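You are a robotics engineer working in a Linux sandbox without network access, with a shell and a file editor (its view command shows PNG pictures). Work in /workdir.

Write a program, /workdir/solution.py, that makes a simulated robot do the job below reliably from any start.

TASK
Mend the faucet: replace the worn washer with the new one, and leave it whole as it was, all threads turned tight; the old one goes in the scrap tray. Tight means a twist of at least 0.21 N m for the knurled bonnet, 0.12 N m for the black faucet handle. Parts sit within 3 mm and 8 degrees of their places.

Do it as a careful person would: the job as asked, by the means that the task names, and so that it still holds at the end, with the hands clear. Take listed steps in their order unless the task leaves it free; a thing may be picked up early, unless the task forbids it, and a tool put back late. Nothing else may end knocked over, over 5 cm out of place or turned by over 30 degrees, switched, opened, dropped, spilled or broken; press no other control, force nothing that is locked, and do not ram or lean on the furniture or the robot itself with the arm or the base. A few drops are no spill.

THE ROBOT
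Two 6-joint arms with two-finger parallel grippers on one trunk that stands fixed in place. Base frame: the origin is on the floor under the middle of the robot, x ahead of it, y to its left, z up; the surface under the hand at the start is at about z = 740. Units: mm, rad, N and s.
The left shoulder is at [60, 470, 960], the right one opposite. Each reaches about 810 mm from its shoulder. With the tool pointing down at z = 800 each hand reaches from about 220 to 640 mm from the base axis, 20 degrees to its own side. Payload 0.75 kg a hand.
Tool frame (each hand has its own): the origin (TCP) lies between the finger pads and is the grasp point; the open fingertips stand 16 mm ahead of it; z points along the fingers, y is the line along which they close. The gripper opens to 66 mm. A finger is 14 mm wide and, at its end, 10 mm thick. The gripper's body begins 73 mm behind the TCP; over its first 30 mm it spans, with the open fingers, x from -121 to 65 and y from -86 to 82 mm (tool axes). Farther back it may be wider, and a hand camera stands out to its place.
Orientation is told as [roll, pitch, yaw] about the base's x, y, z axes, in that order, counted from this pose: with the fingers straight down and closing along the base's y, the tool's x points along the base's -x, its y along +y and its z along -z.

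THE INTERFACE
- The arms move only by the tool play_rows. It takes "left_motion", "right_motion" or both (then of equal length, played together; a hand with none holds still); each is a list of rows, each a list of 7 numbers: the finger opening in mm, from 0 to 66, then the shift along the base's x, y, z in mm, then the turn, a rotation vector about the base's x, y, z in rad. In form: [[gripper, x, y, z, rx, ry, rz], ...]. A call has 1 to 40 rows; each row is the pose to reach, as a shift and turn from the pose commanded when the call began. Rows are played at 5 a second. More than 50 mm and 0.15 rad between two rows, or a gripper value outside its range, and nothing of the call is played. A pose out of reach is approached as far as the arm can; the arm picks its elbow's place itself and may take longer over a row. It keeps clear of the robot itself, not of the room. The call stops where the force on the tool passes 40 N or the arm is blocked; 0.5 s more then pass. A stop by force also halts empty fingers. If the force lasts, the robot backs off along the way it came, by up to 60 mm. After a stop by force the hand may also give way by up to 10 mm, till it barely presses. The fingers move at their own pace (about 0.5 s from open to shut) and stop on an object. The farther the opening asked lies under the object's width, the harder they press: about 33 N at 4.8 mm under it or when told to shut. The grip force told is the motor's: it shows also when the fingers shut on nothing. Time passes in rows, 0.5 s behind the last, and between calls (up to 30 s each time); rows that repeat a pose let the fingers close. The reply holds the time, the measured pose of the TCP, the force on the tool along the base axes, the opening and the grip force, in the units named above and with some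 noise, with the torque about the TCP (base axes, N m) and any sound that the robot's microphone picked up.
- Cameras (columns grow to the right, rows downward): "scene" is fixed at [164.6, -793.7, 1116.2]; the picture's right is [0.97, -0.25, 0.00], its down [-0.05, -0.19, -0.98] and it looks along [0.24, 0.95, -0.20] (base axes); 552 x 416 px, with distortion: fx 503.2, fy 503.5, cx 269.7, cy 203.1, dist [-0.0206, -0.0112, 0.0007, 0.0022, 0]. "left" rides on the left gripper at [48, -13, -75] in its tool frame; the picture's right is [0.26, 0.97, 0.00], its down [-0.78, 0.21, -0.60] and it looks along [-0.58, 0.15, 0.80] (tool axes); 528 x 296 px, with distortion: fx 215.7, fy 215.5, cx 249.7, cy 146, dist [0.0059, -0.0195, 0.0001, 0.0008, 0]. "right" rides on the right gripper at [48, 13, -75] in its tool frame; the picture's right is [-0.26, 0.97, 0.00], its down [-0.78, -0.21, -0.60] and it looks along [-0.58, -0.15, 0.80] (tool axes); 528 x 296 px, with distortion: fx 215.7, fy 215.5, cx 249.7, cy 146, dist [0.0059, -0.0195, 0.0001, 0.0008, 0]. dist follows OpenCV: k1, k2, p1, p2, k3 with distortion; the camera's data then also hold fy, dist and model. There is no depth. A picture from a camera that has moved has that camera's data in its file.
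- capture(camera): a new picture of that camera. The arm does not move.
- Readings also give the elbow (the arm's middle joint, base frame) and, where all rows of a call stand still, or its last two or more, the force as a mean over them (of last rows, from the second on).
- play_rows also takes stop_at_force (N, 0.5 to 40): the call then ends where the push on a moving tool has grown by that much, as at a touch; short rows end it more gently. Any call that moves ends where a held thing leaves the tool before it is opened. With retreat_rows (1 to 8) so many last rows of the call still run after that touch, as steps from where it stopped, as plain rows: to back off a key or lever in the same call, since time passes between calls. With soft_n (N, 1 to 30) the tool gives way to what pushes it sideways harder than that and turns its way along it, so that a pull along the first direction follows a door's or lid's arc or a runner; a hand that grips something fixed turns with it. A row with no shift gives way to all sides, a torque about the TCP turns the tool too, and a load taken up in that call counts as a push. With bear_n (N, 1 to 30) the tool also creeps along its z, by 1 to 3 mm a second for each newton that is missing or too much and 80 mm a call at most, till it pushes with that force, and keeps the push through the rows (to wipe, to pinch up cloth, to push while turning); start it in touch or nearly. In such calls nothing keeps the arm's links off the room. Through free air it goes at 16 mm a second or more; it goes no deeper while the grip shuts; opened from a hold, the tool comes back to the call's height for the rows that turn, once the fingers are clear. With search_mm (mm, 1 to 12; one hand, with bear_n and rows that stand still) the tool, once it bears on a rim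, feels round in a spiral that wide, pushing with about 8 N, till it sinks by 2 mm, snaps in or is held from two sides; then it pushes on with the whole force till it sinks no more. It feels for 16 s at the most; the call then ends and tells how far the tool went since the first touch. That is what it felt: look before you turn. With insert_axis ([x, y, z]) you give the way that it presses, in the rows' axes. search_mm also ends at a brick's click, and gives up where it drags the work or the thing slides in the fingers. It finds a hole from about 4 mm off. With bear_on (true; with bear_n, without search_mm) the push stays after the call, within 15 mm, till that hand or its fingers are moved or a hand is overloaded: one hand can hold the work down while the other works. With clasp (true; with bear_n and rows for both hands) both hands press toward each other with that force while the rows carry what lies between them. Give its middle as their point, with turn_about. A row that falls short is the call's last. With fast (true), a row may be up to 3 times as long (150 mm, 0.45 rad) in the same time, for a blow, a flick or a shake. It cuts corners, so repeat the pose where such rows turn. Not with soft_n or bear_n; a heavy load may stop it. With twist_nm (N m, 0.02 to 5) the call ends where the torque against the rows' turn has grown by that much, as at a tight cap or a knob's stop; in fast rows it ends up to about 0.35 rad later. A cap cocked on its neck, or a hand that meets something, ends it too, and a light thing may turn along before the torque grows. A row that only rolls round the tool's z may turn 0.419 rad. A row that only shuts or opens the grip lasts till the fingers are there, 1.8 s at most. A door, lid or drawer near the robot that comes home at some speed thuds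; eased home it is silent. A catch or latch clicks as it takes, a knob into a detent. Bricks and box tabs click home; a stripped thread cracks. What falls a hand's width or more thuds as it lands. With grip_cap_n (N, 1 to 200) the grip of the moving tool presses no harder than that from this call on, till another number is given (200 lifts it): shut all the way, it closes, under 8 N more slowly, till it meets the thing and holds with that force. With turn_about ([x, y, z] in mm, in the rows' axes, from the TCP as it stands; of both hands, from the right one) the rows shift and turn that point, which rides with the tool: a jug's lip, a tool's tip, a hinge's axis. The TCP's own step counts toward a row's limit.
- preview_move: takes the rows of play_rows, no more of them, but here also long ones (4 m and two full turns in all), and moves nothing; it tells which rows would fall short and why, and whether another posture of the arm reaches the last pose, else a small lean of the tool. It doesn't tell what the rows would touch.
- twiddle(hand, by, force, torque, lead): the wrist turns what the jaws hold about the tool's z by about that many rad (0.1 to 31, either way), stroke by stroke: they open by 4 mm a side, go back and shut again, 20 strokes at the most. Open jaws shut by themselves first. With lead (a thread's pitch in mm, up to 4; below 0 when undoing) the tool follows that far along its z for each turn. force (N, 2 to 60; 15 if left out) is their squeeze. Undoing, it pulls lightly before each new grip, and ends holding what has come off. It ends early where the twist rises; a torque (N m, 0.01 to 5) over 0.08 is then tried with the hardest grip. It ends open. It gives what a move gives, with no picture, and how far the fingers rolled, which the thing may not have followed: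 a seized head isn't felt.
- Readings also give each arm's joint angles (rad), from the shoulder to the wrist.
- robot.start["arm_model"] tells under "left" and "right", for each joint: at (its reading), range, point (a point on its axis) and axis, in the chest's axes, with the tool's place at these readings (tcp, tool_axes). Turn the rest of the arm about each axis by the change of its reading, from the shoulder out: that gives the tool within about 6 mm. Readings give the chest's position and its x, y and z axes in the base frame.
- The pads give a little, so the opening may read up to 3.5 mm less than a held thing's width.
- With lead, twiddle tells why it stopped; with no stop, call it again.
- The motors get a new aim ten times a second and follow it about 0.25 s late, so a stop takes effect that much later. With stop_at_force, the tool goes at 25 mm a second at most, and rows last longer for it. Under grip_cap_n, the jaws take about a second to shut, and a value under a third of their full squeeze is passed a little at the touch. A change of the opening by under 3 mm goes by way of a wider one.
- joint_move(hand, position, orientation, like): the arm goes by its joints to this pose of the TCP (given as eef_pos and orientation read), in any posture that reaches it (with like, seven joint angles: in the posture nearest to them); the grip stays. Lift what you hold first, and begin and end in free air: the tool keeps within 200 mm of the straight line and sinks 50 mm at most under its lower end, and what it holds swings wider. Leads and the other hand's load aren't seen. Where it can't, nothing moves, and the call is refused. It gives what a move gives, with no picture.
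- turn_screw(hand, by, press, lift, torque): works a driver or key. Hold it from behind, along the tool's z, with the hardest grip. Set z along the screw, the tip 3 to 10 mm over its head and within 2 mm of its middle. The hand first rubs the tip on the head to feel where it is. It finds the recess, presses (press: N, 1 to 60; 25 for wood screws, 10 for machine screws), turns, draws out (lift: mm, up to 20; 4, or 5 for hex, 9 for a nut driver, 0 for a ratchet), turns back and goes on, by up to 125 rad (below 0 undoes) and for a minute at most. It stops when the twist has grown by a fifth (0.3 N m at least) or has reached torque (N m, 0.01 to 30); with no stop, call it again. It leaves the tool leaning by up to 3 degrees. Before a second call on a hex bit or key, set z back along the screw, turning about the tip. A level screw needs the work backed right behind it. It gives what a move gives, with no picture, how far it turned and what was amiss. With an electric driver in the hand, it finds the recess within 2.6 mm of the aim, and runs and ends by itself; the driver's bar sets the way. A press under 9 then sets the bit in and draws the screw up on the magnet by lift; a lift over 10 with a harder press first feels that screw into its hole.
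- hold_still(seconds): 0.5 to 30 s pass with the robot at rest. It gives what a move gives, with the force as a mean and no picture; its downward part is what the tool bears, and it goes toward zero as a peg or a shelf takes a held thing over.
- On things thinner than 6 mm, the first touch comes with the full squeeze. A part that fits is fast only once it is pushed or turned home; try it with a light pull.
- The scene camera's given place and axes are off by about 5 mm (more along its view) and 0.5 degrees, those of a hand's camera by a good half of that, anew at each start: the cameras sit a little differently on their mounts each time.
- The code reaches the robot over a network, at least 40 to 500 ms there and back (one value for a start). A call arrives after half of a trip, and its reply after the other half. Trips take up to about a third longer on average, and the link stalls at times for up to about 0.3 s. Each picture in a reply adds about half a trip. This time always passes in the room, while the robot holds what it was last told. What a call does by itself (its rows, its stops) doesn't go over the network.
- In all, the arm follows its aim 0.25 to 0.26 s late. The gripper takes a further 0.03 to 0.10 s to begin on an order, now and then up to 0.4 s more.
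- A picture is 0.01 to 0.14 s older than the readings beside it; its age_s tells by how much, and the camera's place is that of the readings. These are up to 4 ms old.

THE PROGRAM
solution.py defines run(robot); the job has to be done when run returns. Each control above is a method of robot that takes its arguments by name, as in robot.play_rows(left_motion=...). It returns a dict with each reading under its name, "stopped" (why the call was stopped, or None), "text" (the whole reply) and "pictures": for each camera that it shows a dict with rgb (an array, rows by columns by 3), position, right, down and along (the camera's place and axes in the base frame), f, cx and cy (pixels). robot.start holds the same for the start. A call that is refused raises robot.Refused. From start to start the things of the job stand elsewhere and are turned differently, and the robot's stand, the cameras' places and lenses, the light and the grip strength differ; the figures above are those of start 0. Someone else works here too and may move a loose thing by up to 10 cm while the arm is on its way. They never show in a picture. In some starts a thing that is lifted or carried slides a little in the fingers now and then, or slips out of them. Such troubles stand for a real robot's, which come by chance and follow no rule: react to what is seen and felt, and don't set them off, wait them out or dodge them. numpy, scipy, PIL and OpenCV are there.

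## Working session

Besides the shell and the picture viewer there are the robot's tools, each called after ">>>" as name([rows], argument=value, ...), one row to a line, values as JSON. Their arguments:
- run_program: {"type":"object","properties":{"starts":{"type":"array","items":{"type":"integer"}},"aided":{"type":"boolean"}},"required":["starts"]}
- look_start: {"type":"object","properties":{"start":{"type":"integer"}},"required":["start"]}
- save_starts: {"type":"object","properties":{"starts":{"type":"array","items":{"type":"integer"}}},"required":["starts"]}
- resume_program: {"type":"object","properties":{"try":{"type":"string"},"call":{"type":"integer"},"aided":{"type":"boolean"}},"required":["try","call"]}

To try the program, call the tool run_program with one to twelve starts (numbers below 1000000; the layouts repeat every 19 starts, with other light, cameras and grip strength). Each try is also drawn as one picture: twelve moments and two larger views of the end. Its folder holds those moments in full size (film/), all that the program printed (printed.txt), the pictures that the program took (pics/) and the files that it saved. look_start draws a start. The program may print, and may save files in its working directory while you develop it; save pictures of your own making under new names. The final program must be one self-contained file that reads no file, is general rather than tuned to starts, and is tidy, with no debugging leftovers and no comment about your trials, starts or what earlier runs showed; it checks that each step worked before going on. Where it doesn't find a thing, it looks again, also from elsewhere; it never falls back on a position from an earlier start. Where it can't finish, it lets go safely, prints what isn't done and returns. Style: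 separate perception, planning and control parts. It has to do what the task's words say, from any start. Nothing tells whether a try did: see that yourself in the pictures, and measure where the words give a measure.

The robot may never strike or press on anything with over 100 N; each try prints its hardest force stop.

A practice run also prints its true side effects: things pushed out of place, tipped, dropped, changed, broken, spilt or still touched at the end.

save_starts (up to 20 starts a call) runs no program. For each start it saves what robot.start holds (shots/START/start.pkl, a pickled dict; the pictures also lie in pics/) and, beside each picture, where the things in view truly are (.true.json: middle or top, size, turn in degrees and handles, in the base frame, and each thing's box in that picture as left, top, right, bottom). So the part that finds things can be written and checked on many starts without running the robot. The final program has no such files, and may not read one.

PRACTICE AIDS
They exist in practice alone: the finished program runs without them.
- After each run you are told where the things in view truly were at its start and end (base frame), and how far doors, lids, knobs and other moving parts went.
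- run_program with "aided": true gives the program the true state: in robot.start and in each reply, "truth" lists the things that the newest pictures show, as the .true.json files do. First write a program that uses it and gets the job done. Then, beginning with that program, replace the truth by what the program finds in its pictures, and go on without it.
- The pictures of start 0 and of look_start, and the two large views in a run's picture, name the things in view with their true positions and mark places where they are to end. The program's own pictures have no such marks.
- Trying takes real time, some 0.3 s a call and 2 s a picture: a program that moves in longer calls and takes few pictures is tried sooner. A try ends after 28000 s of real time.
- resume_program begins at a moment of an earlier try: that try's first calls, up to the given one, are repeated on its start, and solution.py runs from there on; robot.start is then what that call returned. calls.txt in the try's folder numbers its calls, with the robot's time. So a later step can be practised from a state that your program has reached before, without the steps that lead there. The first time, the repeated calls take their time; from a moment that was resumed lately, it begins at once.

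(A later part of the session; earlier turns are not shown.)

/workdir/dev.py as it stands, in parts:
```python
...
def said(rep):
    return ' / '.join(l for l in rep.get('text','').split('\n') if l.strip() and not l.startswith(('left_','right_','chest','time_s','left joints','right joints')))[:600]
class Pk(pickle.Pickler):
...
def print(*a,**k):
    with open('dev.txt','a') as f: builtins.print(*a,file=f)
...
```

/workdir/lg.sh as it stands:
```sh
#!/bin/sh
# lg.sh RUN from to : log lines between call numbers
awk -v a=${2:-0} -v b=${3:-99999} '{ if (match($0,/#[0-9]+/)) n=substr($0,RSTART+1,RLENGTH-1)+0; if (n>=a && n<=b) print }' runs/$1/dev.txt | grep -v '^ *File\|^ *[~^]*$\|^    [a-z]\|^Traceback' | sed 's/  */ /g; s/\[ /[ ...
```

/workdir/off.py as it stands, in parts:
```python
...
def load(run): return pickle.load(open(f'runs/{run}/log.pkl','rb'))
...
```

```bash
cd /workdir; cat v/t56_*.txt; cat f.sh; for s in 31 38 41 45 54; do echo == $s; grep -n "Trouble\|!!\|^--\|^CK" runs/020_start$s/dev.txt | cut -c1-220; done
```

```text
bonnet hit 28 
 miss [] 
 fallen [('819', 411, 385, 1.6)] 
 neg 71 false [('60', 162, [99, 39, 15], 1.6), ('60', 168, [88, -41, 15], 1.6), ('60', 270, [96, 36, 15], 1.6)] 
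 dz [-2.79 -2.37 -1.11 -0.51  0.  ] time [ 3.49 25.06]
new washer hit 103 
 miss [('821', 21, 357), ('824', 39, 191), ('613', 36, 232)] 
 fallen [] 
 neg 57 false [('60', 162, [107, -72, 4], 0.0), ('610', 174, [-28, -196, 4], 0.0), ('610', 180, [-164, -194, 16], 0.0), ('616', 216, [-150, -121, 4], 0.0), ('616', 222, [-150, -124, 4], 0.0)] 
 dz [-1.06 -0.61 -0.01  1.37  1.81] time [ 0.79 14.1 ]
handle hit 53 
 miss [('610', 87, 244), ('610', 174, 186)] 
 fallen [] 
 neg 62 false [('827', 36, [-90, 43, 14], 1.5), ('60', 162, [102, 41, 12], 1.6), ('60', 168, [-1, -62, 13], 1.6), ('60', 270, [-113, 193, 14], 1.5), ('60', 276, [97, 52, 14], 1.5), ('63', 24, [3, 161, 13], 1.6), ('616', 216, [-8, 43, 13], 1.6), ('616', 222, [-7, 44, 14], 1.5), ('616', 516, [80, -81, 12], 1.6)] 
 dz [-2.01 -1.79 -1.25  0.07  0.63] time [ 12.6  121.05]
bonnet hit 31 
 miss [] 
 fallen [('820', 351, 253, 3.1), ('820', 399, 191, 3.1), ('820', 402, 136, 3.1), ('820', 1071, 190, 3.1), ('820', 1074, 137, 3.1), ('820', 1298, 189, 3.1), ('820', 1301, 137, 3.1)] 
 neg 77 false [('820', 702, [108, -81, 10], 0.0), ('820', 1146, [98, -84, 10], 0.0), ('828', 42, [66, -43, 14], 1.6), ('69', 168, [81, 38, 15], 1.6), ('69', 174, [85, 35, 15], 1.6)] 
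 dz [-4.14 -3.61 -1.06 -0.47 -0.04] time [ 3.52 39.2 ]
new washer hit 96 
 miss [('828', 34, 248), ('828', 40, 192), ('828', 369, 296), ('832', 78, 369)] 
 fallen [] 
 neg 55 false [('64', 174, [-185, -77, 16], 0.0), ('615', 198, [-89, -89, 16], 0.0)] 
 dz [-1.33 -0.85 -0.3   0.55  1.  ] time [0.68 6.76]
handle hit 49 
 miss [('828', 526, 189), ('832', 374, 187), ('832', 536, 192), ('615', 198, 256)] 
 fallen [] 
 neg 66 false [('822', 126, [-248, 47, 12], 1.6), ('822', 192, [-2, 164, 13], 1.6), ('822', 198, [-2, 163, 14], 1.5), ('822', 228, [-3, 164, 14], 1.5), ('822', 264, [-2, 163, 14], 1.5), ('822', 270, [-2, 164, 13], 1.6), ('828', 24, [34, 76, 14], 1.5), ('828', 354, [6, 48, 14], 1.5), ('832', 36, [-55, 195, 12], 1.6), ('832', 534, [79, 349, 15], 1.5), ('61', 150, [-92, 167, 14], 1.5), ('64', 36, [-9, 155, 14], 1.5), ('64', 42, [135, 118, 68], 0.0), ('69', 24, [33, 77, 14], 1.5), ('69', 36, [30, 73, 14], 1.5), ('615', 36, [-118, 8, 14], 1.5)] 
 dz [-1.75 -1.68 -0.85  0.07  0.16] time [ 12.51 114.27]
#!/bin/sh
# f.sh RUN from to [width]: compact log
./lg.sh $1 $2 $3 400 | grep -v "stops so far\|plan_grasp.*inf" | sed -E 's/<\[[-0-9. ]+\] t\[-?0\. -?0\.\]> \[/[/; s/ t\[-?0\. -?0\. ?\]//g; s/: the torque grew.*//; s/\| stopped in.*//' | cut -c1-${4:-150}
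== 31
6:CK find_faucet 39
9:CK find_scrap tray 43
13:CK find_new washer 49
39:-- 120 play_rows {} stopped= stopped in row 5 (right hand): the held thing left the tool; the commanded pose is now the measured one | stopped in row 5 (right hand): the held thing left the tool; the commanded pose is
40:  #121 !! leave_stem the handle has slipped out of the fingers
41: #121 !! take_off the handle has slipped out of the fingers
42:Trouble: the handle has slipped out of the fingers.
55:-- 149 play_rows {} stopped= stopped in row 7 (right hand): the force on the tool passed its limit at 40 N (the readings are from after the stop); the commanded pose is now the measured one | stops so far: 1, the hard
57:-- 150 stops so far: 1, the hardest at 40 N
58:-- 151 right hand out of reach, approached as far as the arm can: row 5 (row 5: the arm is stretched; short by 3.0 mm and 0.14 rad) / stops so far: 1, the hardest at 40 N
59:  #152 !! comes_free the right hand has been stopped on its way
60: #152 !! take_off the right hand has been stopped on its way
61:Trouble: the right hand has been stopped on its way.
63:-- 153 stops so far: 1, the hardest at 40 N
65:-- 154 stops so far: 1, the hardest at 40 N
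66:-- 155 stops so far: 1, the hardest at 40 N
68:-- 156 stops so far: 1, the hardest at 40 N
72:-- 158 stops so far: 1, the hardest at 40 N
73:-- 159 stops so far: 1, the hardest at 40 N
74:-- 160 stops so far: 1, the hardest at 40 N
75:-- 161 stops so far: 1, the hardest at 40 N
76:-- 162 stops so far: 1, the hardest at 40 N
77:-- 163 stops so far: 1, the hardest at 40 N
78:-- 164 stops so far: 1, the hardest at 40 N
79:-- 165 stops so far: 1, the hardest at 40 N
80:-- 166 stops so far: 1, the hardest at 40 N
82:-- 167 stops so far: 1, the hardest at 40 N
84:-- 168 stops so far: 1, the hardest at 40 N
85:-- 169 stops so far: 1, the hardest at 40 N
87:-- 170 stops so far: 1, the hardest at 40 N
90:-- 172 stops so far: 1, the hardest at 40 N
92:-- 173 stops so far: 1, the hardest at 40 N
93:-- 174 stops so far: 1, the hardest at 40 N
96:-- 176 stops so far: 1, the hardest at 40 N
97:-- 177 stops so far: 1, the hardest at 40 N
98:-- 178 stops so far: 1, the hardest at 40 N
99:-- 179 stops so far: 1, the hardest at 40 N
100:-- 180 stops so far: 1, the hardest at 40 N
101:-- 181 stops so far: 1, the hardest at 40 N
103:-- 182 stops so far: 1, the hardest at 40 N
104:-- 183 stops so far: 1, the hardest at 40 N
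106:CK remove_handle 183
108:-- 184 stops so far: 1, the hardest at 40 N
112:-- 186 stops so far: 1, the hardest at 40 N
113:-- 187 stops so far: 1, the hardest at 40 N
114:-- 188 stops so far: 1, the hardest at 40 N
115:-- 189 stops so far: 1, the hardest at 40 N
116:-- 190 stops so far: 1, the hardest at 40 N
117:-- 191 stops so far: 1, the hardest at 40 N
118:-- 192 stops so far: 1, the hardest at 40 N
119:-- 193 stops so far: 1, the hardest at 40 N
120:-- 194 stops so far: 1, the hardest at 40 N
122:-- 195 stops so far: 1, the hardest at 40 N
124:-- 196 stops so far: 1, the hardest at 40 N
125:-- 197 stops so far: 1, the hardest at 40 N
127:-- 198 stops so far: 1, the hardest at 40 N
128:-- 199 stops so far: 1, the hardest at 40 N
129:-- 200 stops so far: 1, the hardest at 40 N
130:-- 201 stops so far: 1, the hardest at 40 N
131:-- 202 stops so far: 1, the hardest at 40 N
133:-- 203 stops so far: 1, the hardest at 40 N
135:-- 204 stops so far: 1, the hardest at 40 N
136:-- 205 stops so far: 1, the hardest at 40 N
138:-- 206 play_rows {} stopped= stopped in row 12 (right hand): the force on the tool passed its limit at 43 N (the readings are from after the stop); the commanded pose is now the measured one | stops so far: 2, the ha
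139: #207 !! take_off the bonnet has slipped out of the fingers
140:Trouble: the bonnet has slipped out of the fingers.
142:-- 208 stops so far: 2, the hardest at 43 N
144:-- 209 stops so far: 2, the hardest at 43 N
145:-- 210 stops so far: 2, the hardest at 43 N
146:-- 211 stops so far: 2, the hardest at 43 N
148:-- 212 stops so far: 2, the hardest at 43 N
149:-- 213 stops so far: 2, the hardest at 43 N
150:-- 214 stops so far: 2, the hardest at 43 N
151:-- 215 stops so far: 2, the hardest at 43 N
152:-- 216 stops so far: 2, the hardest at 43 N
154:-- 217 stops so far: 2, the hardest at 43 N
156:-- 218 stops so far: 2, the hardest at 43 N
157:-- 219 stops so far: 2, the hardest at 43 N
158:-- 220 stops so far: 2, the hardest at 43 N
161:-- 221 stops so far: 2, the hardest at 43 N
165:-- 223 stops so far: 2, the hardest at 43 N
166:-- 224 stops so far: 2, the hardest at 43 N
167:-- 225 stops so far: 2, the hardest at 43 N
168:-- 226 stops so far: 2, the hardest at 43 N
169:-- 227 stops so far: 2, the hardest at 43 N
170:-- 228 stops so far: 2, the hardest at 43 N
171:-- 229 stops so far: 2, the hardest at 43 N
172:-- 230 stops so far: 2, the hardest at 43 N
174:-- 231 stops so far: 2, the hardest at 43 N
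176:-- 232 stops so far: 2, the hardest at 43 N
177:-- 233 stops so far: 2, the hardest at 43 N
178:-- 234 stops so far: 2, the hardest at 43 N
180:-- 235 stops so far: 2, the hardest at 43 N
181:-- 236 stops so far: 2, the hardest at 43 N
182:-- 237 stops so far: 2, the hardest at 43 N
183:-- 238 stops so far: 2, the hardest at 43 N
184:-- 239 stops so far: 2, the hardest at 43 N
185:-- 240 stops so far: 2, the hardest at 43 N
186:-- 241 stops so far: 2, the hardest at 43 N
187:-- 242 stops so far: 2, the hardest at 43 N
189:-- 243 stops so far: 2, the hardest at 43 N
191:-- 244 stops so far: 2, the hardest at 43 N
193:-- 245 stops so far: 2, the hardest at 43 N
194:-- 246 stops so far: 2, the hardest at 43 N
196:-- 247 stops so far: 2, the hardest at 43 N
199:-- 249 stops so far: 2, the hardest at 43 N
201:-- 250 stops so far: 2, the hardest at 43 N
204:-- 252 stops so far: 2, the hardest at 43 N
205:-- 253 stops so far: 2, the hardest at 43 N
206:-- 254 stops so far: 2, the hardest at 43 N
207:-- 255 stops so far: 2, the hardest at 43 N
208:-- 256 stops so far: 2, the hardest at 43 N
209:-- 257 stops so far: 2, the hardest at 43 N
211:-- 258 stops so far: 2, the hardest at 43 N
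212:-- 259 stops so far: 2, the hardest at 43 N
214:CK remove_bonnet 259
216:-- 260 stops so far: 2, the hardest at 43 N
219:-- 262 stops so far: 2, the hardest at 43 N
220:-- 263 stops so far: 2, the hardest at 43 N
221:-- 264 stops so far: 2, the hardest at 43 N
222:-- 265 stops so far: 2, the hardest at 43 N
223:-- 266 stops so far: 2, the hardest at 43 N
224:-- 267 stops so far: 2, the hardest at 43 N
225:-- 268 stops so far: 2, the hardest at 43 N
227:-- 269 stops so far: 2, the hardest at 43 N
228:-- 270 stops so far: 2, the hardest at 43 N
230:-- 271 stops so far: 2, the hardest at 43 N
233:-- 273 stops so far: 2, the hardest at 43 N
236:-- 274 stops so far: 2, the hardest at 43 N
239:-- 276 stops so far: 2, the hardest at 43 N
240:-- 277 stops so far: 2, the hardest at 43 N
241:-- 278 stops so far: 2, the hardest at 43 N
242:-- 279 stops so far: 2, the hardest at 43 N
244:-- 280 stops so far: 2, the hardest at 43 N
245:-- 281 stops so far: 2, the hardest at 43 N
247:-- 282 stops so far: 2, the hardest at 43 N
250:CK scrap_worn washer 283
254:-- 284 stops so far: 2, the hardest at 43 N
257:-- 286 stops so far: 2, the hardest at 43 N
258:-- 287 stops so far: 2, the hardest at 43 N
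260:-- 288 stops so far: 2, the hardest at 43 N
262:-- 290 stops so far: 2, the hardest at 43 N
263:-- 291 stops so far: 2, the hardest at 43 N
264:-- 292 stops so far: 2, the hardest at 43 N
265:-- 293 stops so far: 2, the hardest at 43 N
266:-- 294 stops so far: 2, the hardest at 43 N
268:-- 295 stops so far: 2, the hardest at 43 N
269:-- 296 stops so far: 2, the hardest at 43 N
273:-- 298 stops so far: 2, the hardest at 43 N
277:-- 300 stops so far: 2, the hardest at 43 N
280:-- 302 stops so far: 2, the hardest at 43 N
281:-- 303 stops so far: 2, the hardest at 43 N
282:-- 304 stops so far: 2, the hardest at 43 N
283:-- 305 stops so far: 2, the hardest at 43 N
284:-- 306 stops so far: 2, the hardest at 43 N
285:-- 307 stops so far: 2, the hardest at 43 N
286:-- 308 stops so far: 2, the hardest at 43 N
288:-- 309 stops so far: 2, the hardest at 43 N
289:-- 310 stops so far: 2, the hardest at 43 N
290:-- 311 stops so far: 2, the hardest at 43 N
292:-- 312 stops so far: 2, the hardest at 43 N
295:-- 314 stops so far: 2, the hardest at 43 N
297:-- 315 stops so far: 2, the hardest at 43 N
299:  #316 !! pick the new washer is not as it was seen
300: #316 !! fetch the new washer is not as it was seen
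301:Trouble: the new washer is not as it was seen.
303:-- 317 stops so far: 2, the hardest at 43 N
304:-- 318 stops so far: 2, the hardest at 43 N
308:-- 319 stops so far: 2, the hardest at 43 N
310:-- 321 stops so far: 2, the hardest at 43 N
312:-- 323 stops so far: 2, the hardest at 43 N
314:-- 325 stops so far: 2, the hardest at 43 N
316:-- 327 stops so far: 2, the hardest at 43 N
319:-- 329 stops so far: 2, the hardest at 43 N
321:-- 330 stops so far: 2, the hardest at 43 N
322:-- 331 stops so far: 2, the hardest at 43 N
324:-- 333 stops so far: 2, the hardest at 43 N
325:-- 334 stops so far: 2, the hardest at 43 N
326:-- 335 stops so far: 2, the hardest at 43 N
328:-- 336 stops so far: 2, the hardest at 43 N
329:-- 337 stops so far: 2, the hardest at 43 N
334:-- 339 stops so far: 2, the hardest at 43 N
335:-- 340 stops so far: 2, the hardest at 43 N
337:-- 342 stops so far: 2, the hardest at 43 N
338:-- 343 stops so far: 2, the hardest at 43 N
340:-- 344 stops so far: 2, the hardest at 43 N
342:-- 346 stops so far: 2, the hardest at 43 N
343:-- 347 stops so far: 2, the hardest at 43 N
344:-- 348 stops so far: 2, the hardest at 43 N
345:-- 349 stops so far: 2, the hardest at 43 N
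346:-- 350 stops so far: 2, the hardest at 43 N
347:-- 351 stops so far: 2, the hardest at 43 N
348:-- 352 stops so far: 2, the hardest at 43 N
349:-- 353 stops so far: 2, the hardest at 43 N
350:-- 354 stops so far: 2, the hardest at 43 N
351:-- 355 stops so far: 2, the hardest at 43 N
352:-- 356 stops so far: 2, the hardest at 43 N
353:-- 357 stops so far: 2, the hardest at 43 N
354:-- 358 stops so far: 2, the hardest at 43 N
355:-- 359 stops so far: 2, the hardest at 43 N
356:-- 360 stops so far: 2, the hardest at 43 N
357:-- 361 stops so far: 2, the hardest at 43 N
358:-- 362 stops so far: 2, the hardest at 43 N
359:-- 363 stops so far: 2, the hardest at 43 N
360:-- 364 stops so far: 2, the hardest at 43 N
361:-- 365 stops so far: 2, the hardest at 43 N
363:-- 366 stops so far: 2, the hardest at 43 N
365:-- 367 stops so far: 2, the hardest at 43 N
366:-- 368 stops so far: 2, the hardest at 43 N
367:-- 369 stops so far: 2, the hardest at 43 N
369:-- 370 stops so far: 2, the hardest at 43 N
372:CK install_new washer 371
376:-- 372 stops so far: 2, the hardest at 43 N
379:-- 374 stops so far: 2, the hardest at 43 N
381:-- 375 stops so far: 2, the hardest at 43 N
383:-- 377 stops so far: 2, the hardest at 43 N
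384:-- 378 stops so far: 2, the hardest at 43 N
385:-- 379 stops so far: 2, the hardest at 43 N
386:-- 380 stops so far: 2, the hardest at 43 N
388:-- 381 stops so far: 2, the hardest at 43 N
389:-- 382 stops so far: 2, the hardest at 43 N
394:-- 384 stops so far: 2, the hardest at 43 N
396:-- 386 stops so far: 2, the hardest at 43 N
398:-- 387 stops so far: 2, the hardest at 43 N
400:-- 389 stops so far: 2, the hardest at 43 N
401:-- 390 stops so far: 2, the hardest at 43 N
402:-- 391 stops so far: 2, the hardest at 43 N
403:-- 392 stops so far: 2, the hardest at 43 N
404:-- 393 stops so far: 2, the hardest at 43 N
405:-- 394 stops so far: 2, the hardest at 43 N
407:-- 395 stops so far: 2, the hardest at 43 N
408:-- 396 stops so far: 2, the hardest at 43 N
410:-- 397 stops so far: 2, the hardest at 43 N
412:-- 398 stops so far: 2, the hardest at 43 N
413:-- 399 stops so far: 2, the hardest at 43 N
415:-- 400 stops so far: 2, the hardest at 43 N
417:-- 401 stops so far: 2, the hardest at 43 N
418:-- 402 stops so far: 2, the hardest at 43 N
419:-- 403 stops so far: 2, the hardest at 43 N
421:-- 404 stops so far: 2, the hardest at 43 N
423:-- 405 stops so far: 2, the hardest at 43 N
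424:-- 406 stops so far: 2, the hardest at 43 N
425:-- 407 stops so far: 2, the hardest at 43 N
426:-- 408 stops so far: 2, the hardest at 43 N
< truncated lines 280-626 >
...9:-- 360 stops so far: 1, the hardest at 40 N
370:-- 361 stops so far: 1, the hardest at 40 N
371:-- 362 stops so far: 1, the hardest at 40 N
373:-- 363 stops so far: 1, the hardest at 40 N
374:-- 364 play_rows {'twist_nm': 0.42} stopped= stopped in row 19 (right hand): the torque grew by the amount asked; the commanded pose is now the measured one | stops so far: 1, the hardest at 40 N / stopped in row 19 
376:-- 366 stops so far: 1, the hardest at 40 N
379:-- 367 stops so far: 1, the hardest at 40 N
380:-- 368 stops so far: 1, the hardest at 40 N
381:-- 369 stops so far: 1, the hardest at 40 N
383:-- 370 stops so far: 1, the hardest at 40 N
386:CK install_bonnet 371
390:-- 372 stops so far: 1, the hardest at 40 N
393:-- 374 stops so far: 1, the hardest at 40 N
395:-- 375 stops so far: 1, the hardest at 40 N
397:-- 377 stops so far: 1, the hardest at 40 N
398:-- 378 stops so far: 1, the hardest at 40 N
399:-- 379 stops so far: 1, the hardest at 40 N
401:-- 380 stops so far: 1, the hardest at 40 N
402:-- 381 stops so far: 1, the hardest at 40 N
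407:-- 383 stops so far: 1, the hardest at 40 N
409:-- 385 stops so far: 1, the hardest at 40 N
411:-- 386 stops so far: 1, the hardest at 40 N
413:-- 388 stops so far: 1, the hardest at 40 N
414:-- 389 stops so far: 1, the hardest at 40 N
415:-- 390 stops so far: 1, the hardest at 40 N
416:-- 391 stops so far: 1, the hardest at 40 N
417:-- 392 stops so far: 1, the hardest at 40 N
418:-- 393 stops so far: 1, the hardest at 40 N
419:-- 394 stops so far: 1, the hardest at 40 N
420:-- 395 stops so far: 1, the hardest at 40 N
421:-- 396 stops so far: 1, the hardest at 40 N
422:-- 397 stops so far: 1, the hardest at 40 N
424:-- 398 stops so far: 1, the hardest at 40 N
425:-- 399 stops so far: 1, the hardest at 40 N
426:-- 400 stops so far: 1, the hardest at 40 N
427:-- 401 stops so far: 1, the hardest at 40 N
428:-- 402 stops so far: 1, the hardest at 40 N
429:-- 403 stops so far: 1, the hardest at 40 N
430:-- 404 stops so far: 1, the hardest at 40 N
432:-- 405 stops so far: 1, the hardest at 40 N
434:-- 406 stops so far: 1, the hardest at 40 N
435:-- 407 stops so far: 1, the hardest at 40 N
436:-- 408 stops so far: 1, the hardest at 40 N
437:-- 409 stops so far: 1, the hardest at 40 N
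439:-- 410 stops so far: 1, the hardest at 40 N
440:-- 411 stops so far: 1, the hardest at 40 N
442:-- 413 stops so far: 1, the hardest at 40 N
443:-- 414 stops so far: 1, the hardest at 40 N
444:-- 415 stops so far: 1, the hardest at 40 N
445:-- 416 stops so far: 1, the hardest at 40 N
446:-- 417 stops so far: 1, the hardest at 40 N
448:-- 418 stops so far: 1, the hardest at 40 N
449:-- 419 stops so far: 1, the hardest at 40 N
451:-- 421 stops so far: 1, the hardest at 40 N
452:-- 422 stops so far: 1, the hardest at 40 N
453:-- 423 stops so far: 1, the hardest at 40 N
454:-- 424 stops so far: 1, the hardest at 40 N
456:-- 425 stops so far: 1, the hardest at 40 N
457:-- 426 stops so far: 1, the hardest at 40 N
459:-- 428 stops so far: 1, the hardest at 40 N
460:-- 429 stops so far: 1, the hardest at 40 N
461:-- 430 stops so far: 1, the hardest at 40 N
462:-- 431 stops so far: 1, the hardest at 40 N
463:-- 432 stops so far: 1, the hardest at 40 N
464:-- 433 stops so far: 1, the hardest at 40 N
465:-- 434 stops so far: 1, the hardest at 40 N
467:-- 435 stops so far: 1, the hardest at 40 N
468:-- 436 play_rows {'twist_nm': 0.08} stopped= stopped in row 20 (right hand): the torque grew by the amount asked; the commanded pose is now the measured one | stops so far: 1, the hardest at 40 N / stopped in row 20 
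470:-- 438 stops so far: 1, the hardest at 40 N
471:-- 439 stops so far: 1, the hardest at 40 N
472:-- 440 stops so far: 1, the hardest at 40 N
473:-- 441 stops so far: 1, the hardest at 40 N
474:-- 442 stops so far: 1, the hardest at 40 N
475:-- 443 stops so far: 1, the hardest at 40 N
477:-- 444 stops so far: 1, the hardest at 40 N
478:-- 445 play_rows {'twist_nm': 0.36} stopped= stopped in row 11 (right hand): the torque grew by the amount asked; the commanded pose is now the measured one | stops so far: 1, the hardest at 40 N / stopped in row 11 
480:-- 447 stops so far: 1, the hardest at 40 N
483:-- 448 stops so far: 1, the hardest at 40 N
484:-- 449 stops so far: 1, the hardest at 40 N
486:-- 450 stops so far: 1, the hardest at 40 N
489:CK install_handle 451
491:-- 452 stops so far: 1, the hardest at 40 N
492:CK finish 452
494:CK end 452
== 41
3:CK find_faucet 29
6:CK find_scrap tray 33
10:CK find_new washer 39
34:CK remove_handle 88
52:-- 135 play_rows {} stopped= stopped in row 13 (right hand): the held thing left the tool; the commanded pose is now the measured one | stopped in row 13 (right hand): the held thing left the tool; the commanded pose 
53: #136 !! take_off the bonnet has slipped out of the fingers
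54:Trouble: the bonnet has slipped out of the fingers.
75:CK remove_bonnet 176
101:CK scrap_worn washer 207
126:CK install_new washer 260
151:-- 323 play_rows {'twist_nm': 0.08} stopped= stopped in row 22 (right hand): the torque grew by the amount asked; the commanded pose is now the measured one | stopped in row 22 (right hand): the torque grew by the am
154:-- 330 play_rows {'twist_nm': 0.42} stopped= stopped in row 10 (right hand): the torque grew by the amount asked; the commanded pose is now the measured one | stopped in row 10 (right hand): the torque grew by the am
161:CK install_bonnet 337
188:-- 400 play_rows {'twist_nm': 0.08} stopped= stopped in row 19 (right hand): the torque grew by the amount asked; the commanded pose is now the measured one | stopped in row 19 (right hand): the torque grew by the am
191:-- 408 play_rows {'twist_nm': 0.36} stopped= stopped in row 13 (right hand): the torque grew by the amount asked; the commanded pose is now the measured one | stopped in row 13 (right hand): the torque grew by the am
198:CK install_handle 414
200:CK finish 415
202:CK end 415
== 45
3:CK find_faucet 29
6:CK find_scrap tray 33
10:CK find_new washer 39
34:CK remove_handle 85
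58:CK remove_bonnet 137
74:CK scrap_worn washer 161
103:CK install_new washer 233
111:-- 239 play_rows {} stopped= stopped in row 5 (right hand): the force on the tool passed its limit at 55 N (the readings are from after the stop); the commanded pose is now the measured one | stops so far: 1, the har
112:  #240 !! pick the right hand has been stopped on its way
113: #240 !! fetch the right hand has been stopped on its way
114:Trouble: the right hand has been stopped on its way.
116:-- 241 stops so far: 1, the hardest at 55 N
117:-- 242 stops so far: 1, the hardest at 55 N
121:-- 243 stops so far: 1, the hardest at 55 N
124:-- 245 stops so far: 1, the hardest at 55 N
126:-- 246 stops so far: 1, the hardest at 55 N
128:-- 248 stops so far: 1, the hardest at 55 N
129:-- 249 stops so far: 1, the hardest at 55 N
130:-- 250 stops so far: 1, the hardest at 55 N
132:-- 251 stops so far: 1, the hardest at 55 N
133:-- 252 stops so far: 1, the hardest at 55 N
138:-- 254 stops so far: 1, the hardest at 55 N
140:-- 256 stops so far: 1, the hardest at 55 N
141:-- 257 stops so far: 1, the hardest at 55 N
143:-- 258 stops so far: 1, the hardest at 55 N
145:-- 260 stops so far: 1, the hardest at 55 N
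146:-- 261 stops so far: 1, the hardest at 55 N
147:-- 262 stops so far: 1, the hardest at 55 N
148:-- 263 stops so far: 1, the hardest at 55 N
149:-- 264 stops so far: 1, the hardest at 55 N
151:-- 265 stops so far: 1, the hardest at 55 N
152:-- 266 stops so far: 1, the hardest at 55 N
153:-- 267 stops so far: 1, the hardest at 55 N
154:-- 268 stops so far: 1, the hardest at 55 N
155:-- 269 stops so far: 1, the hardest at 55 N
156:-- 270 stops so far: 1, the hardest at 55 N
157:-- 271 stops so far: 1, the hardest at 55 N
158:-- 272 stops so far: 1, the hardest at 55 N
159:-- 273 stops so far: 1, the hardest at 55 N
161:-- 274 stops so far: 1, the hardest at 55 N
163:-- 275 stops so far: 1, the hardest at 55 N
164:-- 276 stops so far: 1, the hardest at 55 N
165:-- 277 stops so far: 1, the hardest at 55 N
166:-- 278 stops so far: 1, the hardest at 55 N
167:-- 279 stops so far: 1, the hardest at 55 N
168:-- 280 stops so far: 1, the hardest at 55 N
170:-- 281 stops so far: 1, the hardest at 55 N
172:-- 282 stops so far: 1, the hardest at 55 N
173:-- 283 stops so far: 1, the hardest at 55 N
175:-- 285 stops so far: 1, the hardest at 55 N
176:-- 286 stops so far: 1, the hardest at 55 N
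177:-- 287 stops so far: 1, the hardest at 55 N
178:-- 288 stops so far: 1, the hardest at 55 N
179:-- 289 stops so far: 1, the hardest at 55 N
181:-- 290 stops so far: 1, the hardest at 55 N
182:-- 291 stops so far: 1, the hardest at 55 N
184:-- 293 stops so far: 1, the hardest at 55 N
185:-- 294 stops so far: 1, the hardest at 55 N
186:-- 295 stops so far: 1, the hardest at 55 N
187:-- 296 stops so far: 1, the hardest at 55 N
188:-- 297 stops so far: 1, the hardest at 55 N
190:-- 298 stops so far: 1, the hardest at 55 N
191:-- 299 stops so far: 1, the hardest at 55 N
193:-- 301 stops so far: 1, the hardest at 55 N
194:-- 302 stops so far: 1, the hardest at 55 N
195:-- 303 stops so far: 1, the hardest at 55 N
196:-- 304 stops so far: 1, the hardest at 55 N
197:-- 305 stops so far: 1, the hardest at 55 N
199:-- 306 stops so far: 1, the hardest at 55 N
200:-- 307 play_rows {'twist_nm': 0.08} stopped= stopped in row 18 (right hand): the torque grew by the amount asked; the commanded pose is now the measured one | stops so far: 1, the hardest at 55 N / stopped in row 18 
202:-- 309 stops so far: 1, the hardest at 55 N
203:-- 310 stops so far: 1, the hardest at 55 N
204:-- 311 stops so far: 1, the hardest at 55 N
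205:-- 312 stops so far: 1, the hardest at 55 N
206:-- 313 stops so far: 1, the hardest at 55 N
208:-- 314 stops so far: 1, the hardest at 55 N
209:-- 315 play_rows {'twist_nm': 0.42} stopped= stopped in row 14 (right hand): the torque grew by the amount asked; the commanded pose is now the measured one | stops so far: 1, the hardest at 55 N / stopped in row 14 
211:-- 317 stops so far: 1, the hardest at 55 N
214:-- 318 stops so far: 1, the hardest at 55 N
215:-- 319 stops so far: 1, the hardest at 55 N
216:-- 320 stops so far: 1, the hardest at 55 N
218:-- 321 stops so far: 1, the hardest at 55 N
221:CK install_bonnet 322
225:-- 323 stops so far: 1, the hardest at 55 N
228:-- 325 stops so far: 1, the hardest at 55 N
230:-- 326 stops so far: 1, the hardest at 55 N
232:-- 328 stops so far: 1, the hardest at 55 N
233:-- 329 stops so far: 1, the hardest at 55 N
234:-- 330 stops so far: 1, the hardest at 55 N
236:-- 331 stops so far: 1, the hardest at 55 N
237:-- 332 stops so far: 1, the hardest at 55 N
242:-- 334 stops so far: 1, the hardest at 55 N
244:-- 336 stops so far: 1, the hardest at 55 N
246:-- 337 stops so far: 1, the hardest at 55 N
248:-- 339 stops so far: 1, the hardest at 55 N
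249:-- 340 stops so far: 1, the hardest at 55 N
250:-- 341 stops so far: 1, the hardest at 55 N
251:-- 342 stops so far: 1, the hardest at 55 N
252:-- 343 stops so far: 1, the hardest at 55 N
253:-- 344 stops so far: 1, the hardest at 55 N
254:-- 345 stops so far: 1, the hardest at 55 N
255:-- 346 stops so far: 1, the hardest at 55 N
257:-- 347 stops so far: 1, the hardest at 55 N
259:-- 348 stops so far: 1, the hardest at 55 N
260:-- 349 stops so far: 1, the hardest at 55 N
261:-- 350 stops so far: 1, the hardest at 55 N
262:-- 351 stops so far: 1, the hardest at 55 N
263:-- 352 stops so far: 1, the hardest at 55 N
264:-- 353 stops so far: 1, the hardest at 55 N
266:-- 354 stops so far: 1, the hardest at 55 N
268:-- 355 stops so far: 1, the hardest at 55 N
269:-- 356 stops so far: 1, the hardest at 55 N
271:-- 358 stops so far: 1, the hardest at 55 N
272:-- 359 stops so far: 1, the hardest at 55 N
273:-- 360 stops so far: 1, the hardest at 55 N
274:-- 361 stops so far: 1, the hardest at 55 N
275:-- 362 stops so far: 1, the hardest at 55 N
277:-- 363 stops so far: 1, the hardest at 55 N
278:-- 364 stops so far: 1, the hardest at 55 N
280:-- 366 stops so far: 1, the hardest at 55 N
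281:-- 367 stops so far: 1, the hardest at 55 N
282:-- 368 stops so far: 1, the hardest at 55 N
283:-- 369 stops so far: 1, the hardest at 55 N
285:-- 370 stops so far: 1, the hardest at 55 N
286:-- 371 stops so far: 1, the hardest at 55 N
288:-- 373 stops so far: 1, the hardest at 55 N
289:-- 374 stops so far: 1, the hardest at 55 N
290:-- 375 stops so far: 1, the hardest at 55 N
291:-- 376 stops so far: 1, the hardest at 55 N
292:-- 377 stops so far: 1, the hardest at 55 N
293:-- 378 stops so far: 1, the hardest at 55 N
295:-- 379 stops so far: 1, the hardest at 55 N
296:-- 380 play_rows {'twist_nm': 0.08} stopped= stopped in row 16 (right hand): the torque grew by the amount asked; the commanded pose is now the measured one | stops so far: 1, the hardest at 55 N / stopped in row 16 
298:-- 382 stops so far: 1, the hardest at 55 N
299:-- 383 stops so far: 1, the hardest at 55 N
300:-- 384 stops so far: 1, the hardest at 55 N
301:-- 385 stops so far: 1, the hardest at 55 N
302:-- 386 stops so far: 1, the hardest at 55 N
304:-- 387 stops so far: 1, the hardest at 55 N
305:-- 388 play_rows {'twist_nm': 0.36} stopped= stopped in row 15 (right hand): the torque grew by the amount asked; the commanded pose is now the measured one | stops so far: 1, the hardest at 55 N / stopped in row 15 
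307:-- 390 stops so far: 1, the hardest at 55 N
310:-- 391 stops so far: 1, the hardest at 55 N
311:-- 392 stops so far: 1, the hardest at 55 N
313:-- 393 stops so far: 1, the hardest at 55 N
316:CK install_handle 394
318:-- 395 stops so far: 1, the hardest at 55 N
319:CK finish 395
321:CK end 395
== 54
3:CK find_faucet 22
6:CK find_scrap tray 26
10:CK find_new washer 32
33:CK remove_handle 82
59:CK remove_bonnet 141
75:CK scrap_worn washer 163
101:  #214 !! pick the new washer is not as it was seen
102: #214 !! fetch the new washer is not as it was seen
103:Trouble: the new washer is not as it was seen.
147:CK install_new washer 295
172:-- 357 play_rows {'twist_nm': 0.08} stopped= stopped in row 20 (right hand): the torque grew by the amount asked; the commanded pose is now the measured one | stopped in row 20 (right hand): the torque grew by the am
176:-- 368 play_rows {'twist_nm': 0.42} stopped= stopped in row 18 (right hand): the torque grew by the amount asked; the commanded pose is now the measured one | stopped in row 18 (right hand): the torque grew by the am
183:CK install_bonnet 375
214:-- 455 play_rows {'twist_nm': 0.08} stopped= stopped in row 9 (right hand): the torque grew by the amount asked; the commanded pose is now the measured one | stopped in row 9 (right hand): the torque grew by the amou
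217:-- 462 play_rows {'twist_nm': 0.36} stopped= stopped in row 10 (right hand): the torque grew by the amount asked; the commanded pose is now the measured one | stopped in row 10 (right hand): the torque grew by the am
224:CK install_handle 468
226:CK finish 469
228:CK end 469
```

```bash
cd /workdir && sed -i "s/if l.strip() and not l.startswith(('left_'/if l.strip() and not l.startswith(('stops so far','left_'/" dev.py && for f in runs/020_*/dev.txt; do sed -i -E '/^-- [0-9]+ stops so far[^/]*$/d' $f; done; cat lg.sh; sed -n 14,62p runs/020_start31/dev.txt | cut -c1-200
```

```text
#!/bin/sh
# lg.sh RUN from to : log lines between call numbers
awk -v a=${2:-0} -v b=${3:-99999} '{ if (match($0,/#[0-9]+/)) n=substr($0,RSTART+1,RLENGTH-1)+0; if (n>=a && n<=b) print }' runs/$1/dev.txt | grep -v '^ *File\|^ *[~^]*$\|^    [a-z]\|^Traceback' | sed 's/  */ /g; s/\[ /[/g' | cut -c1-${4:-190}
#50 free_place(handle right)
 #52 is_bare(<[405.2  -3.3 741.8] t[-0.  0.]> [ 341.49 -123.97  741.78] 35 0.70) -> True 
#52  free_place -> [ 341.49 -123.97  741.78] 
#52 take_off(handle)
  #63 settle [2.6 0.9 1.  1.3 1.2 0.6] stretch -5
 #64 grip_on_stem(handle 140.00 -2.75) -> True at<[406.   -3.4 916. ] t[0.2 0.3]> w26.2 f33 F[2.9, 4.0, 2.0]
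 #65 roll 5.50 went 5.49 dz 1.0 twist -0.00 
 #68 comes_free() -> False at<[405.5  -1.5 917.3] t[-0.4  0.4]> w26.2 f33 F[-5.5, -8.0, 0.7]
 #72 grip_on_stem(handle 141.41 -2.75) -> True at<[406.2  -3.6 919.3] t[-0.3  0.1]> w26.4 f33 F[-2.2, -2.6, 0.1]
 #73 roll 5.50 went 5.49 dz -0.4 twist 0.03 
 #76 comes_free() -> False at<[404.6  -3.  919.9] t[-0.4  0.1]> w26.4 f34 F[7.6, 9.8, 3.3]
 #81 grip_on_stem(handle 142.82 -2.75) -> True at<[405.9  -4.1 920. ] t[-0.1  0.1]> w26.4 f33 F[-2.8, -4.1, 0.0]
 #82 roll 5.50 went 5.48 dz 0.9 twist 0.03 
 #84 comes_free() -> False at<[404.   -2.8 921. ] t[-0.4  0.2]> w26.4 f33 F[2.3, 3.4, 3.7]
 #91 grip_on_stem(handle 144.23 -2.75) -> True at<[406.3  -2.8 920.9] t[0.1 0.3]> w26.0 f33 F[1.2, 0.7, -0.3]
 #92 roll 5.50 went 5.49 dz 1.9 twist 0.04 
 #95 comes_free() -> False at<[405.8  -3.5 928.8] t[0.6 0.5]> w26.1 f33 F[3.1, 3.7, 2.0]
  #105 settle [0.9 2.3 3.4 1.4 1.5 2.3 2.  0.5] stretch -4
 #106 grip_on_stem(handle 144.70 -2.75) -> True at<[407.   -3.4 922.8] t[-0.1 -0.2]> w26.2 f33 F[4.8, 5.0, 2.1]
 #107 roll 5.50 went 5.48 dz 0.7 twist 0.01 
 #110 comes_free() -> False at<[398.3  -6.9 923.8] t[-0.3 -0.9]> w18.0 f33 F[0.5, -0.1, -2.1]
 #116 grip_on_stem(handle 144.70 -2.75) -> True at<[406.2  -4.4 922.4] t[0.3 0.1]> w26.3 f33 F[-10.0, -14.0, 0.7]
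 #117 roll 5.50 went 5.48 dz 1.4 twist 0.03 
 #119 comes_free() -> True at<[400.2  -4.8 939.3] t[0.4 0.1]> w17.2 f33 F[-0.9, -1.7, -1.4]
 #119 leave_stem()
-- 120 play_rows {} stopped= stopped in row 5 (right hand): the held thing left the tool; the commanded pose is now the measured one | stopped in row 5 (right hand): the held thing left the tool; the 
  #121 !! leave_stem the handle has slipped out of the fingers
 #121 !! take_off the handle has slipped out of the fingers
Trouble: the handle has slipped out of the fingers.
#121 back_off()
 #122 leave_stem()
 #124 is_on_stem(handle)
   #134 settle [3.1 2.7 1.5 2.6 1.4 3.1 1.2] stretch -4
  #135 grip_on_stem(handle 141 0) -> True at<[405.2  -2.7 919.2] t[-0.2  0.4]> w26.0 f33 F[4.4, 5.7, 2.3]
  #136 leave_stem()
 #138  is_on_stem -> True 
#138 free_place(handle right)
 #140 is_bare(<[405.2  -3.3 741.8] t[-0.  0.]> [ 341.49 -123.97  741.78] 35 0.70) -> True 
#140  free_place -> [ 341.49 -123.97  741.78] 
#140 take_off(handle)
 #148 grip_on_stem(handle 140.00 -2.75) -> True at<[405.7  -3.6 917.3] t[0.  0.4]> w26.3 f33 F[9.8, 13.6, 4.4]
-- 149 play_rows {} stopped= stopped in row 7 (right hand): the force on the tool passed its limit at 40 N (the readings are from after the stop); the commanded pose is now the measured one | stops so
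 #149 roll 5.50 went 1.40 dz 0.1 twist -0.08 stopped in row 7 (right hand): the force on the tool passed its limit at 40 N (the readings are from after the stop); the commanded pose is now the measure
-- 151 right hand out of reach, approached as far as the arm can: row 5 (row 5: the arm is stretched; short by 3.0 mm and 0.14 rad) / stops so far: 1, the hardest at 40 N
  #152 !! comes_free the right hand has been stopped on its way
 #152 !! take_off the right hand has been stopped on its way
Trouble: the right hand has been stopped on its way.
#152 back_off()
 #153 leave_stem()
```

```bash
cd /workdir && cat lc.py; python lc.py 020_start31 90 121 | cut -c1-190; head -6 runs/020_start31/dev.txt | cut -c1-220
```

```text
import sys; from off import *
log=load(sys.argv[1]); a,b=int(sys.argv[2]),int(sys.argv[3]); h=sys.argv[4] if len(sys.argv)>4 else 'right'
for n,kw,d in log:
    if a<=d['n']<=b and h+'_eef_pos' in d:
        m=kw.get(h+'_motion'); s=''
        if m: s='%d rows last %s'%(len(m),np.array(m[-1]))
        elif n=='joint_move': s=str(np.array(kw['position']))
        print(d['n'],n[:5],s,'|',np.array(d[h+'_eef_pos']),np.array(d[h+'_orientation']),'w',d[h+'_gripper_width'],'F',np.array(d[h+'_wrist_force']),'tz %.2f'%d[h+'_torque'][2],(d.get('stopped') or '')[:40])
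90 play_ 4 rows last [40.4  -0.01  0.34  1.35  0.   -0.   -0.  ] | [406.4 -14.3 918.9] [ 0.03 -0.06 -1.82] w 40.6 F [-1.1 -1.  -0.4] tz 0.01 
91 play_ 2 rows last [0. 0. 0. 0. 0. 0. 0.] | [407.1 -14.9 919. ] [ 0.03 -0.06 -1.82] w 26.0 F [ 1.2  0.7 -0.3] tz -0.01 
92 play_ 19 rows last [ 0.    0.    0.    0.   -0.14  0.25  5.49] | [407.4 -15.1 921. ] [ 0.07 -0.02 -2.61] w 26.1 F [-5.8 -9.7 -0.5] tz -0.04 
93 play_ 6 rows last [ 0.    1.24 -0.13  8.97  0.01 -0.01 -0.01] | [406.4 -15.3 925.9] [ 0.06 -0.02 -2.61] w 26.1 F [-1.  -1.5 -2. ] tz 0.00 
94 play_ 6 rows last [ 0.   -0.06 -0.07  5.93  0.01 -0.01 -0.  ] | [406.7 -15.8 926.9] [ 0.06 -0.01 -2.62] w 26.1 F [11.2 14.2  1.1] tz 0.02 
95 play_ 4 rows last [ 0.   -0.63 -0.57 -7.91 -0.01  0.   -0.  ] | [406.6 -15.5 926.9] [ 0.06 -0.01 -2.62] w 26.1 F [3.1 3.7 2. ] tz -0.06 
96 play_ 2 rows last [40.4  0.   0.   0.   0.   0.   0. ] | [406.3 -15.4 926.8] [ 0.06 -0.01 -2.62] w 40.1 F [3.3 3.9 2. ] tz -0.04 
97 play_ 4 rows last [40.4  -0.59  0.14 -7.22 -0.01  0.01  0.  ] | [406.3 -15.3 915.2] [ 0.07 -0.03 -2.62] w 40.1 F [-1.  -2.6 -2.3] tz 0.03 
98 play_ 14 rows last [40.4   0.    0.    0.    0.14 -0.25 -5.48] | [406.3 -14.6 918.3] [ 0.03 -0.06 -1.82] w 40.1 F [-0.1 -0.4 -0.7] tz 0.00 
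99 play_ 4 rows last [40.4  -0.15  0.63  1.11 -0.    0.   -0.  ] | [405.  -16.3 915.1] [ 0.03 -0.07 -1.82] w 40.1 F [5.3 6.6 0. ] tz -0.05 
100 play_ 4 rows last [40.4  -0.18 -0.17  0.62  0.   -0.   -0.  ] | [404.8 -16.5 912.6] [ 0.02 -0.07 -1.82] w 40.1 F [-3.1 -5.2 -3.5] tz -0.02 
101 play_ 4 rows last [40.4   0.3   0.02  0.76 -0.   -0.    0.  ] | [405.6 -15.6 916.5] [ 0.03 -0.07 -1.82] w 40.1 F [7.7 9.8 1.6] tz 0.00 
102 play_ 4 rows last [40.4  -0.13 -0.06  0.73  0.   -0.   -0.  ] | [405.6 -15.7 916.2] [ 0.03 -0.07 -1.82] w 40.1 F [ 1.   2.  -3.2] tz 0.05 
103 play_ 4 rows last [40.4   0.15  0.12  0.55  0.   -0.   -0.  ] | [406.8 -13.8 923.1] [ 0.03 -0.05 -1.82] w 40.1 F [5.7 8.1 1.1] tz 0.01 
104 play_ 4 rows last [40.4  -0.04  0.18 -0.52 -0.    0.   -0.  ] | [407.1 -13.9 922.2] [ 0.03 -0.06 -1.82] w 40.1 F [3.2 2.8 1. ] tz -0.02 
105 play_ 4 rows last [40.4   0.01 -0.48 -1.   -0.01  0.   -0.  ] | [405.8 -15.3 920.6] [ 0.02 -0.07 -1.82] w 40.1 F [3.2 4.7 2.1] tz -0.03 
106 play_ 2 rows last [0. 0. 0. 0. 0. 0. 0.] | [407.7 -15.3 921. ] [ 0.03 -0.07 -1.83] w 26.2 F [4.8 5.  2.1] tz 0.01 
107 play_ 19 rows last [ 0.    0.    0.    0.   -0.13  0.28  5.49] | [402.6 -15.5 921.8] [ 0.07 -0.04 -2.62] w 19.6 F [ 0.  -0.6  5.8] tz 0.00 
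108 play_ 6 rows last [ 0.   -3.57 -0.39  9.83  0.   -0.01 -0.01] | [401.5 -16.2 925.4] [ 0.07 -0.03 -2.62] w 18.0 F [ 8.6 13.9  4.8] tz -0.02 
109 play_ 6 rows last [ 0.   -0.07 -0.09  5.93  0.01 -0.01 -0.  ] | [399.9 -18.1 923.6] [ 0.07 -0.04 -2.62] w 17.9 F [ 5.4  7.6 -3.6] tz 0.02 
110 play_ 4 rows last [  0.    -2.54  -2.32 -12.06  -0.02   0.01   0.  ] | [399.2 -19.  922.1] [ 0.07 -0.04 -2.62] w 18.0 F [ 0.5 -0.1 -2.1] tz 0.01 
111 play_ 2 rows last [40.4  0.   0.   0.   0.   0.   0. ] | [399.1 -18.5 924.3] [ 0.07 -0.04 -2.62] w 40.1 F [ -9.9 -13.   -3.1] tz 0.00 
112 play_ 4 rows last [40.4   6.14  2.8  -3.83  0.02 -0.01 -0.  ] | [404.7 -16.5 918.8] [ 0.07 -0.03 -2.62] w 40.1 F [3.6 3.7 1. ] tz -0.03 
113 play_ 14 rows last [40.4   0.    0.    0.    0.15 -0.25 -5.48] | [405.7 -14.4 919. ] [ 0.03 -0.06 -1.82] w 40.1 F [-1.5 -1.6 -0.8] tz 0.02 
114 play_ 4 rows last [40.4   0.03 -0.18 -1.48 -0.    0.   -0.  ] | [406.7 -14.6 922.4] [ 0.03 -0.07 -1.83] w 40.1 F [-2.  -3.3  0.8] tz -0.06 
115 play_ 4 rows last [40.4   0.07 -0.23  0.42  0.   -0.    0.  ] | [405.9 -15.9 920.3] [ 0.03 -0.06 -1.82] w 40.1 F [-10.4 -13.7  -3.9] tz 0.01 
116 play_ 2 rows last [0. 0. 0. 0. 0. 0. 0.] | [407.  -16.5 920.5] [ 0.03 -0.06 -1.82] w 26.3 F [-10.  -14.    0.7] tz -0.05 
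117 play_ 19 rows last [ 0.    0.    0.    0.   -0.16  0.26  5.49] | [400.6 -17.2 922. ] [ 0.07 -0.04 -2.62] w 19.4 F [-3.5 -1.9  6.9] tz -0.02 
118 play_ 6 rows last [ 0.   -5.46 -1.35 10.14 -0.01  0.01 -0.01] | [399.5 -17.6 925.9] [ 0.07 -0.04 -2.62] w 17.7 F [-6.2 -8.9 -5. ] tz 0.01 
119 play_ 6 rows last [ 0.   -0.06 -0.08  5.93  0.01 -0.01 -0.  ] | [401.1 -16.8 937.5] [ 0.07 -0.02 -2.62] w 17.2 F [-0.9 -1.7 -1.4] tz -0.02 
120 play_ 8 rows last [  0.   -31.58 -44.45  14.73   0.    -0.01   0.01] | [381.9 -40.2 941.3] [ 0.07 -0.02 -2.62] w 0.0 F [-11.2 -15.3  -3.6] tz 0.03 stopped in row 5 (right hand): the held
121 joint [382.86 -38.1  952.84] | [382.9 -38.9 943.6] [ 0.06 -0.02 -2.61] w 0.0 F [5.4 6.9 3.5] tz -0.02 
#4 calibrate(right)
#22  calibrate -> None [402.93  -1.61 741.78] [ 0.08  0.05 -0.54  2.85 -2.24 -3.91] [-1.44 -0.48 -0.47] sup 0.68
#23 calibrate(left)
 #39 reconcile([401.67  -5.84 742.05]) -> None [405.22  -3.29 741.78]
#39  calibrate -> None [405.22  -3.29 741.78] [-0.78  0.05 -0.08 -0.48  0.84 -0.17] [1.03 1.94 1.82] sup 0.71
CK find_faucet 39
```

```bash
cd /workdir && cat t42.py; cat > t57.py <<'E'
import sys; from off import *
log=load(sys.argv[1]); name=sys.argv[2]; a,b=int(sys.argv[3]),int(sys.argv[4]); h=sys.argv[5] if len(sys.argv)>5 else 'right'
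for n,kw,d in log:
    if a<=d['n']<=b:
        t=[t for t in d.get('truth') or [] if name in t['name']]
        print(d['n'],n[:4],np.array(d.get(h+'_eef_pos',[])),d.get(h+'_gripper_width'),{k:v for k,v in t[0].items() if k not in('name','box','size')} if t else None)
E
python t57.py 020_start31 "faucet handle" 104 123 | cut -c1-200
```

```text
from ds import *
import sys
run=sys.argv[1]; key=sys.argv[2]
b,S,off=run_shots(run)
for s in S:
    if s.i in map(int,sys.argv[3:]):
        t=s.now.get(NAMES[key]); P=s.arm.true_pose(s.angles)
        print(s.i,'tool',P.p,np.degrees(P.R[:2,2]),'w',s.opening,t and {k:v for k,v in t.items() if k not in('box','name')}, t and P.into(np.array(t['centre'])+off))
104 play [407.1 -13.9 922.2] 40.1 {'centre': [400.0, -10.0, 922.0], 'yaw': 87.0, 'tilt': 0, 'foot_top_z': [885.0, 959.0]}
105 play [405.8 -15.3 920.6] 40.1 {'centre': [400.0, -10.0, 922.0], 'yaw': 87.0, 'tilt': 0, 'foot_top_z': [885.0, 959.0]}
106 play [407.7 -15.3 921. ] 26.2 {'centre': [400.0, -10.0, 922.0], 'yaw': 85.0, 'tilt': 0, 'foot_top_z': [885.0, 959.0]}
107 play [402.6 -15.5 921.8] 19.6 {'centre': [405.0, -6.0, 922.0], 'yaw': -28.0, 'tilt': 12, 'foot_top_z': [882.0, 962.0]}
108 play [401.5 -16.2 925.4] 18.0 {'centre': [404.0, -6.0, 923.0], 'yaw': -27.0, 'tilt': 10, 'foot_top_z': [883.0, 963.0]}
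109 play [399.9 -18.1 923.6] 17.9 {'centre': [404.0, -6.0, 924.0], 'yaw': -27.0, 'tilt': 9, 'foot_top_z': [885.0, 964.0]}
110 play [399.2 -19.  922.1] 18.0 {'centre': [404.0, -7.0, 923.0], 'yaw': -27.0, 'tilt': 9, 'foot_top_z': [883.0, 962.0]}
111 play [399.1 -18.5 924.3] 40.1 {'centre': [400.0, -10.0, 922.0], 'yaw': -29.0, 'tilt': 0, 'foot_top_z': [885.0, 959.0]}
112 play [404.7 -16.5 918.8] 40.1 {'centre': [400.0, -10.0, 922.0], 'yaw': -29.0, 'tilt': 0, 'foot_top_z': [885.0, 959.0]}
113 play [405.7 -14.4 919. ] 40.1 {'centre': [400.0, -10.0, 922.0], 'yaw': -29.0, 'tilt': 0, 'foot_top_z': [885.0, 959.0]}
114 play [406.7 -14.6 922.4] 40.1 {'centre': [400.0, -10.0, 922.0], 'yaw': -29.0, 'tilt': 0, 'foot_top_z': [885.0, 959.0]}
115 play [405.9 -15.9 920.3] 40.1 {'centre': [400.0, -10.0, 922.0], 'yaw': -29.0, 'tilt': 0, 'foot_top_z': [885.0, 959.0]}
116 play [407.  -16.5 920.5] 26.3 {'centre': [400.0, -10.0, 922.0], 'yaw': -30.0, 'tilt': 0, 'foot_top_z': [885.0, 959.0]}
117 play [400.6 -17.2 922. ] 19.4 {'centre': [404.0, -6.0, 923.0], 'yaw': -159.0, 'tilt': 10, 'foot_top_z': [884.0, 962.0]}
118 play [399.5 -17.6 925.9] 17.7 {'centre': [404.0, -7.0, 926.0], 'yaw': -159.0, 'tilt': 8, 'foot_top_z': [887.0, 965.0]}
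119 play [401.1 -16.8 937.5] 17.2 {'centre': [406.0, -5.0, 939.0], 'yaw': -159.0, 'tilt': 6, 'foot_top_z': [900.0, 977.0]}
120 play [381.9 -40.2 941.3] 0.0 {'centre': [400.0, -10.0, 922.0], 'yaw': -159.0, 'tilt': 0, 'foot_top_z': [885.0, 959.0]}
121 join [382.9 -38.9 943.6] 0.0 {'centre': [400.0, -10.0, 922.0], 'yaw': -159.0, 'tilt': 0, 'foot_top_z': [885.0, 959.0]}
122 play [382.9 -39.5 942.2] 40.1 {'centre': [400.0, -10.0, 922.0], 'yaw': -159.0, 'tilt': 0, 'foot_top_z': [885.0, 959.0]}
123 play [383.4 -40.1 942.5] 40.1 {'centre': [400.0, -10.0, 922.0], 'yaw': -159.0, 'tilt': 0, 'foot_top_z': [885.0, 959.0]}
```

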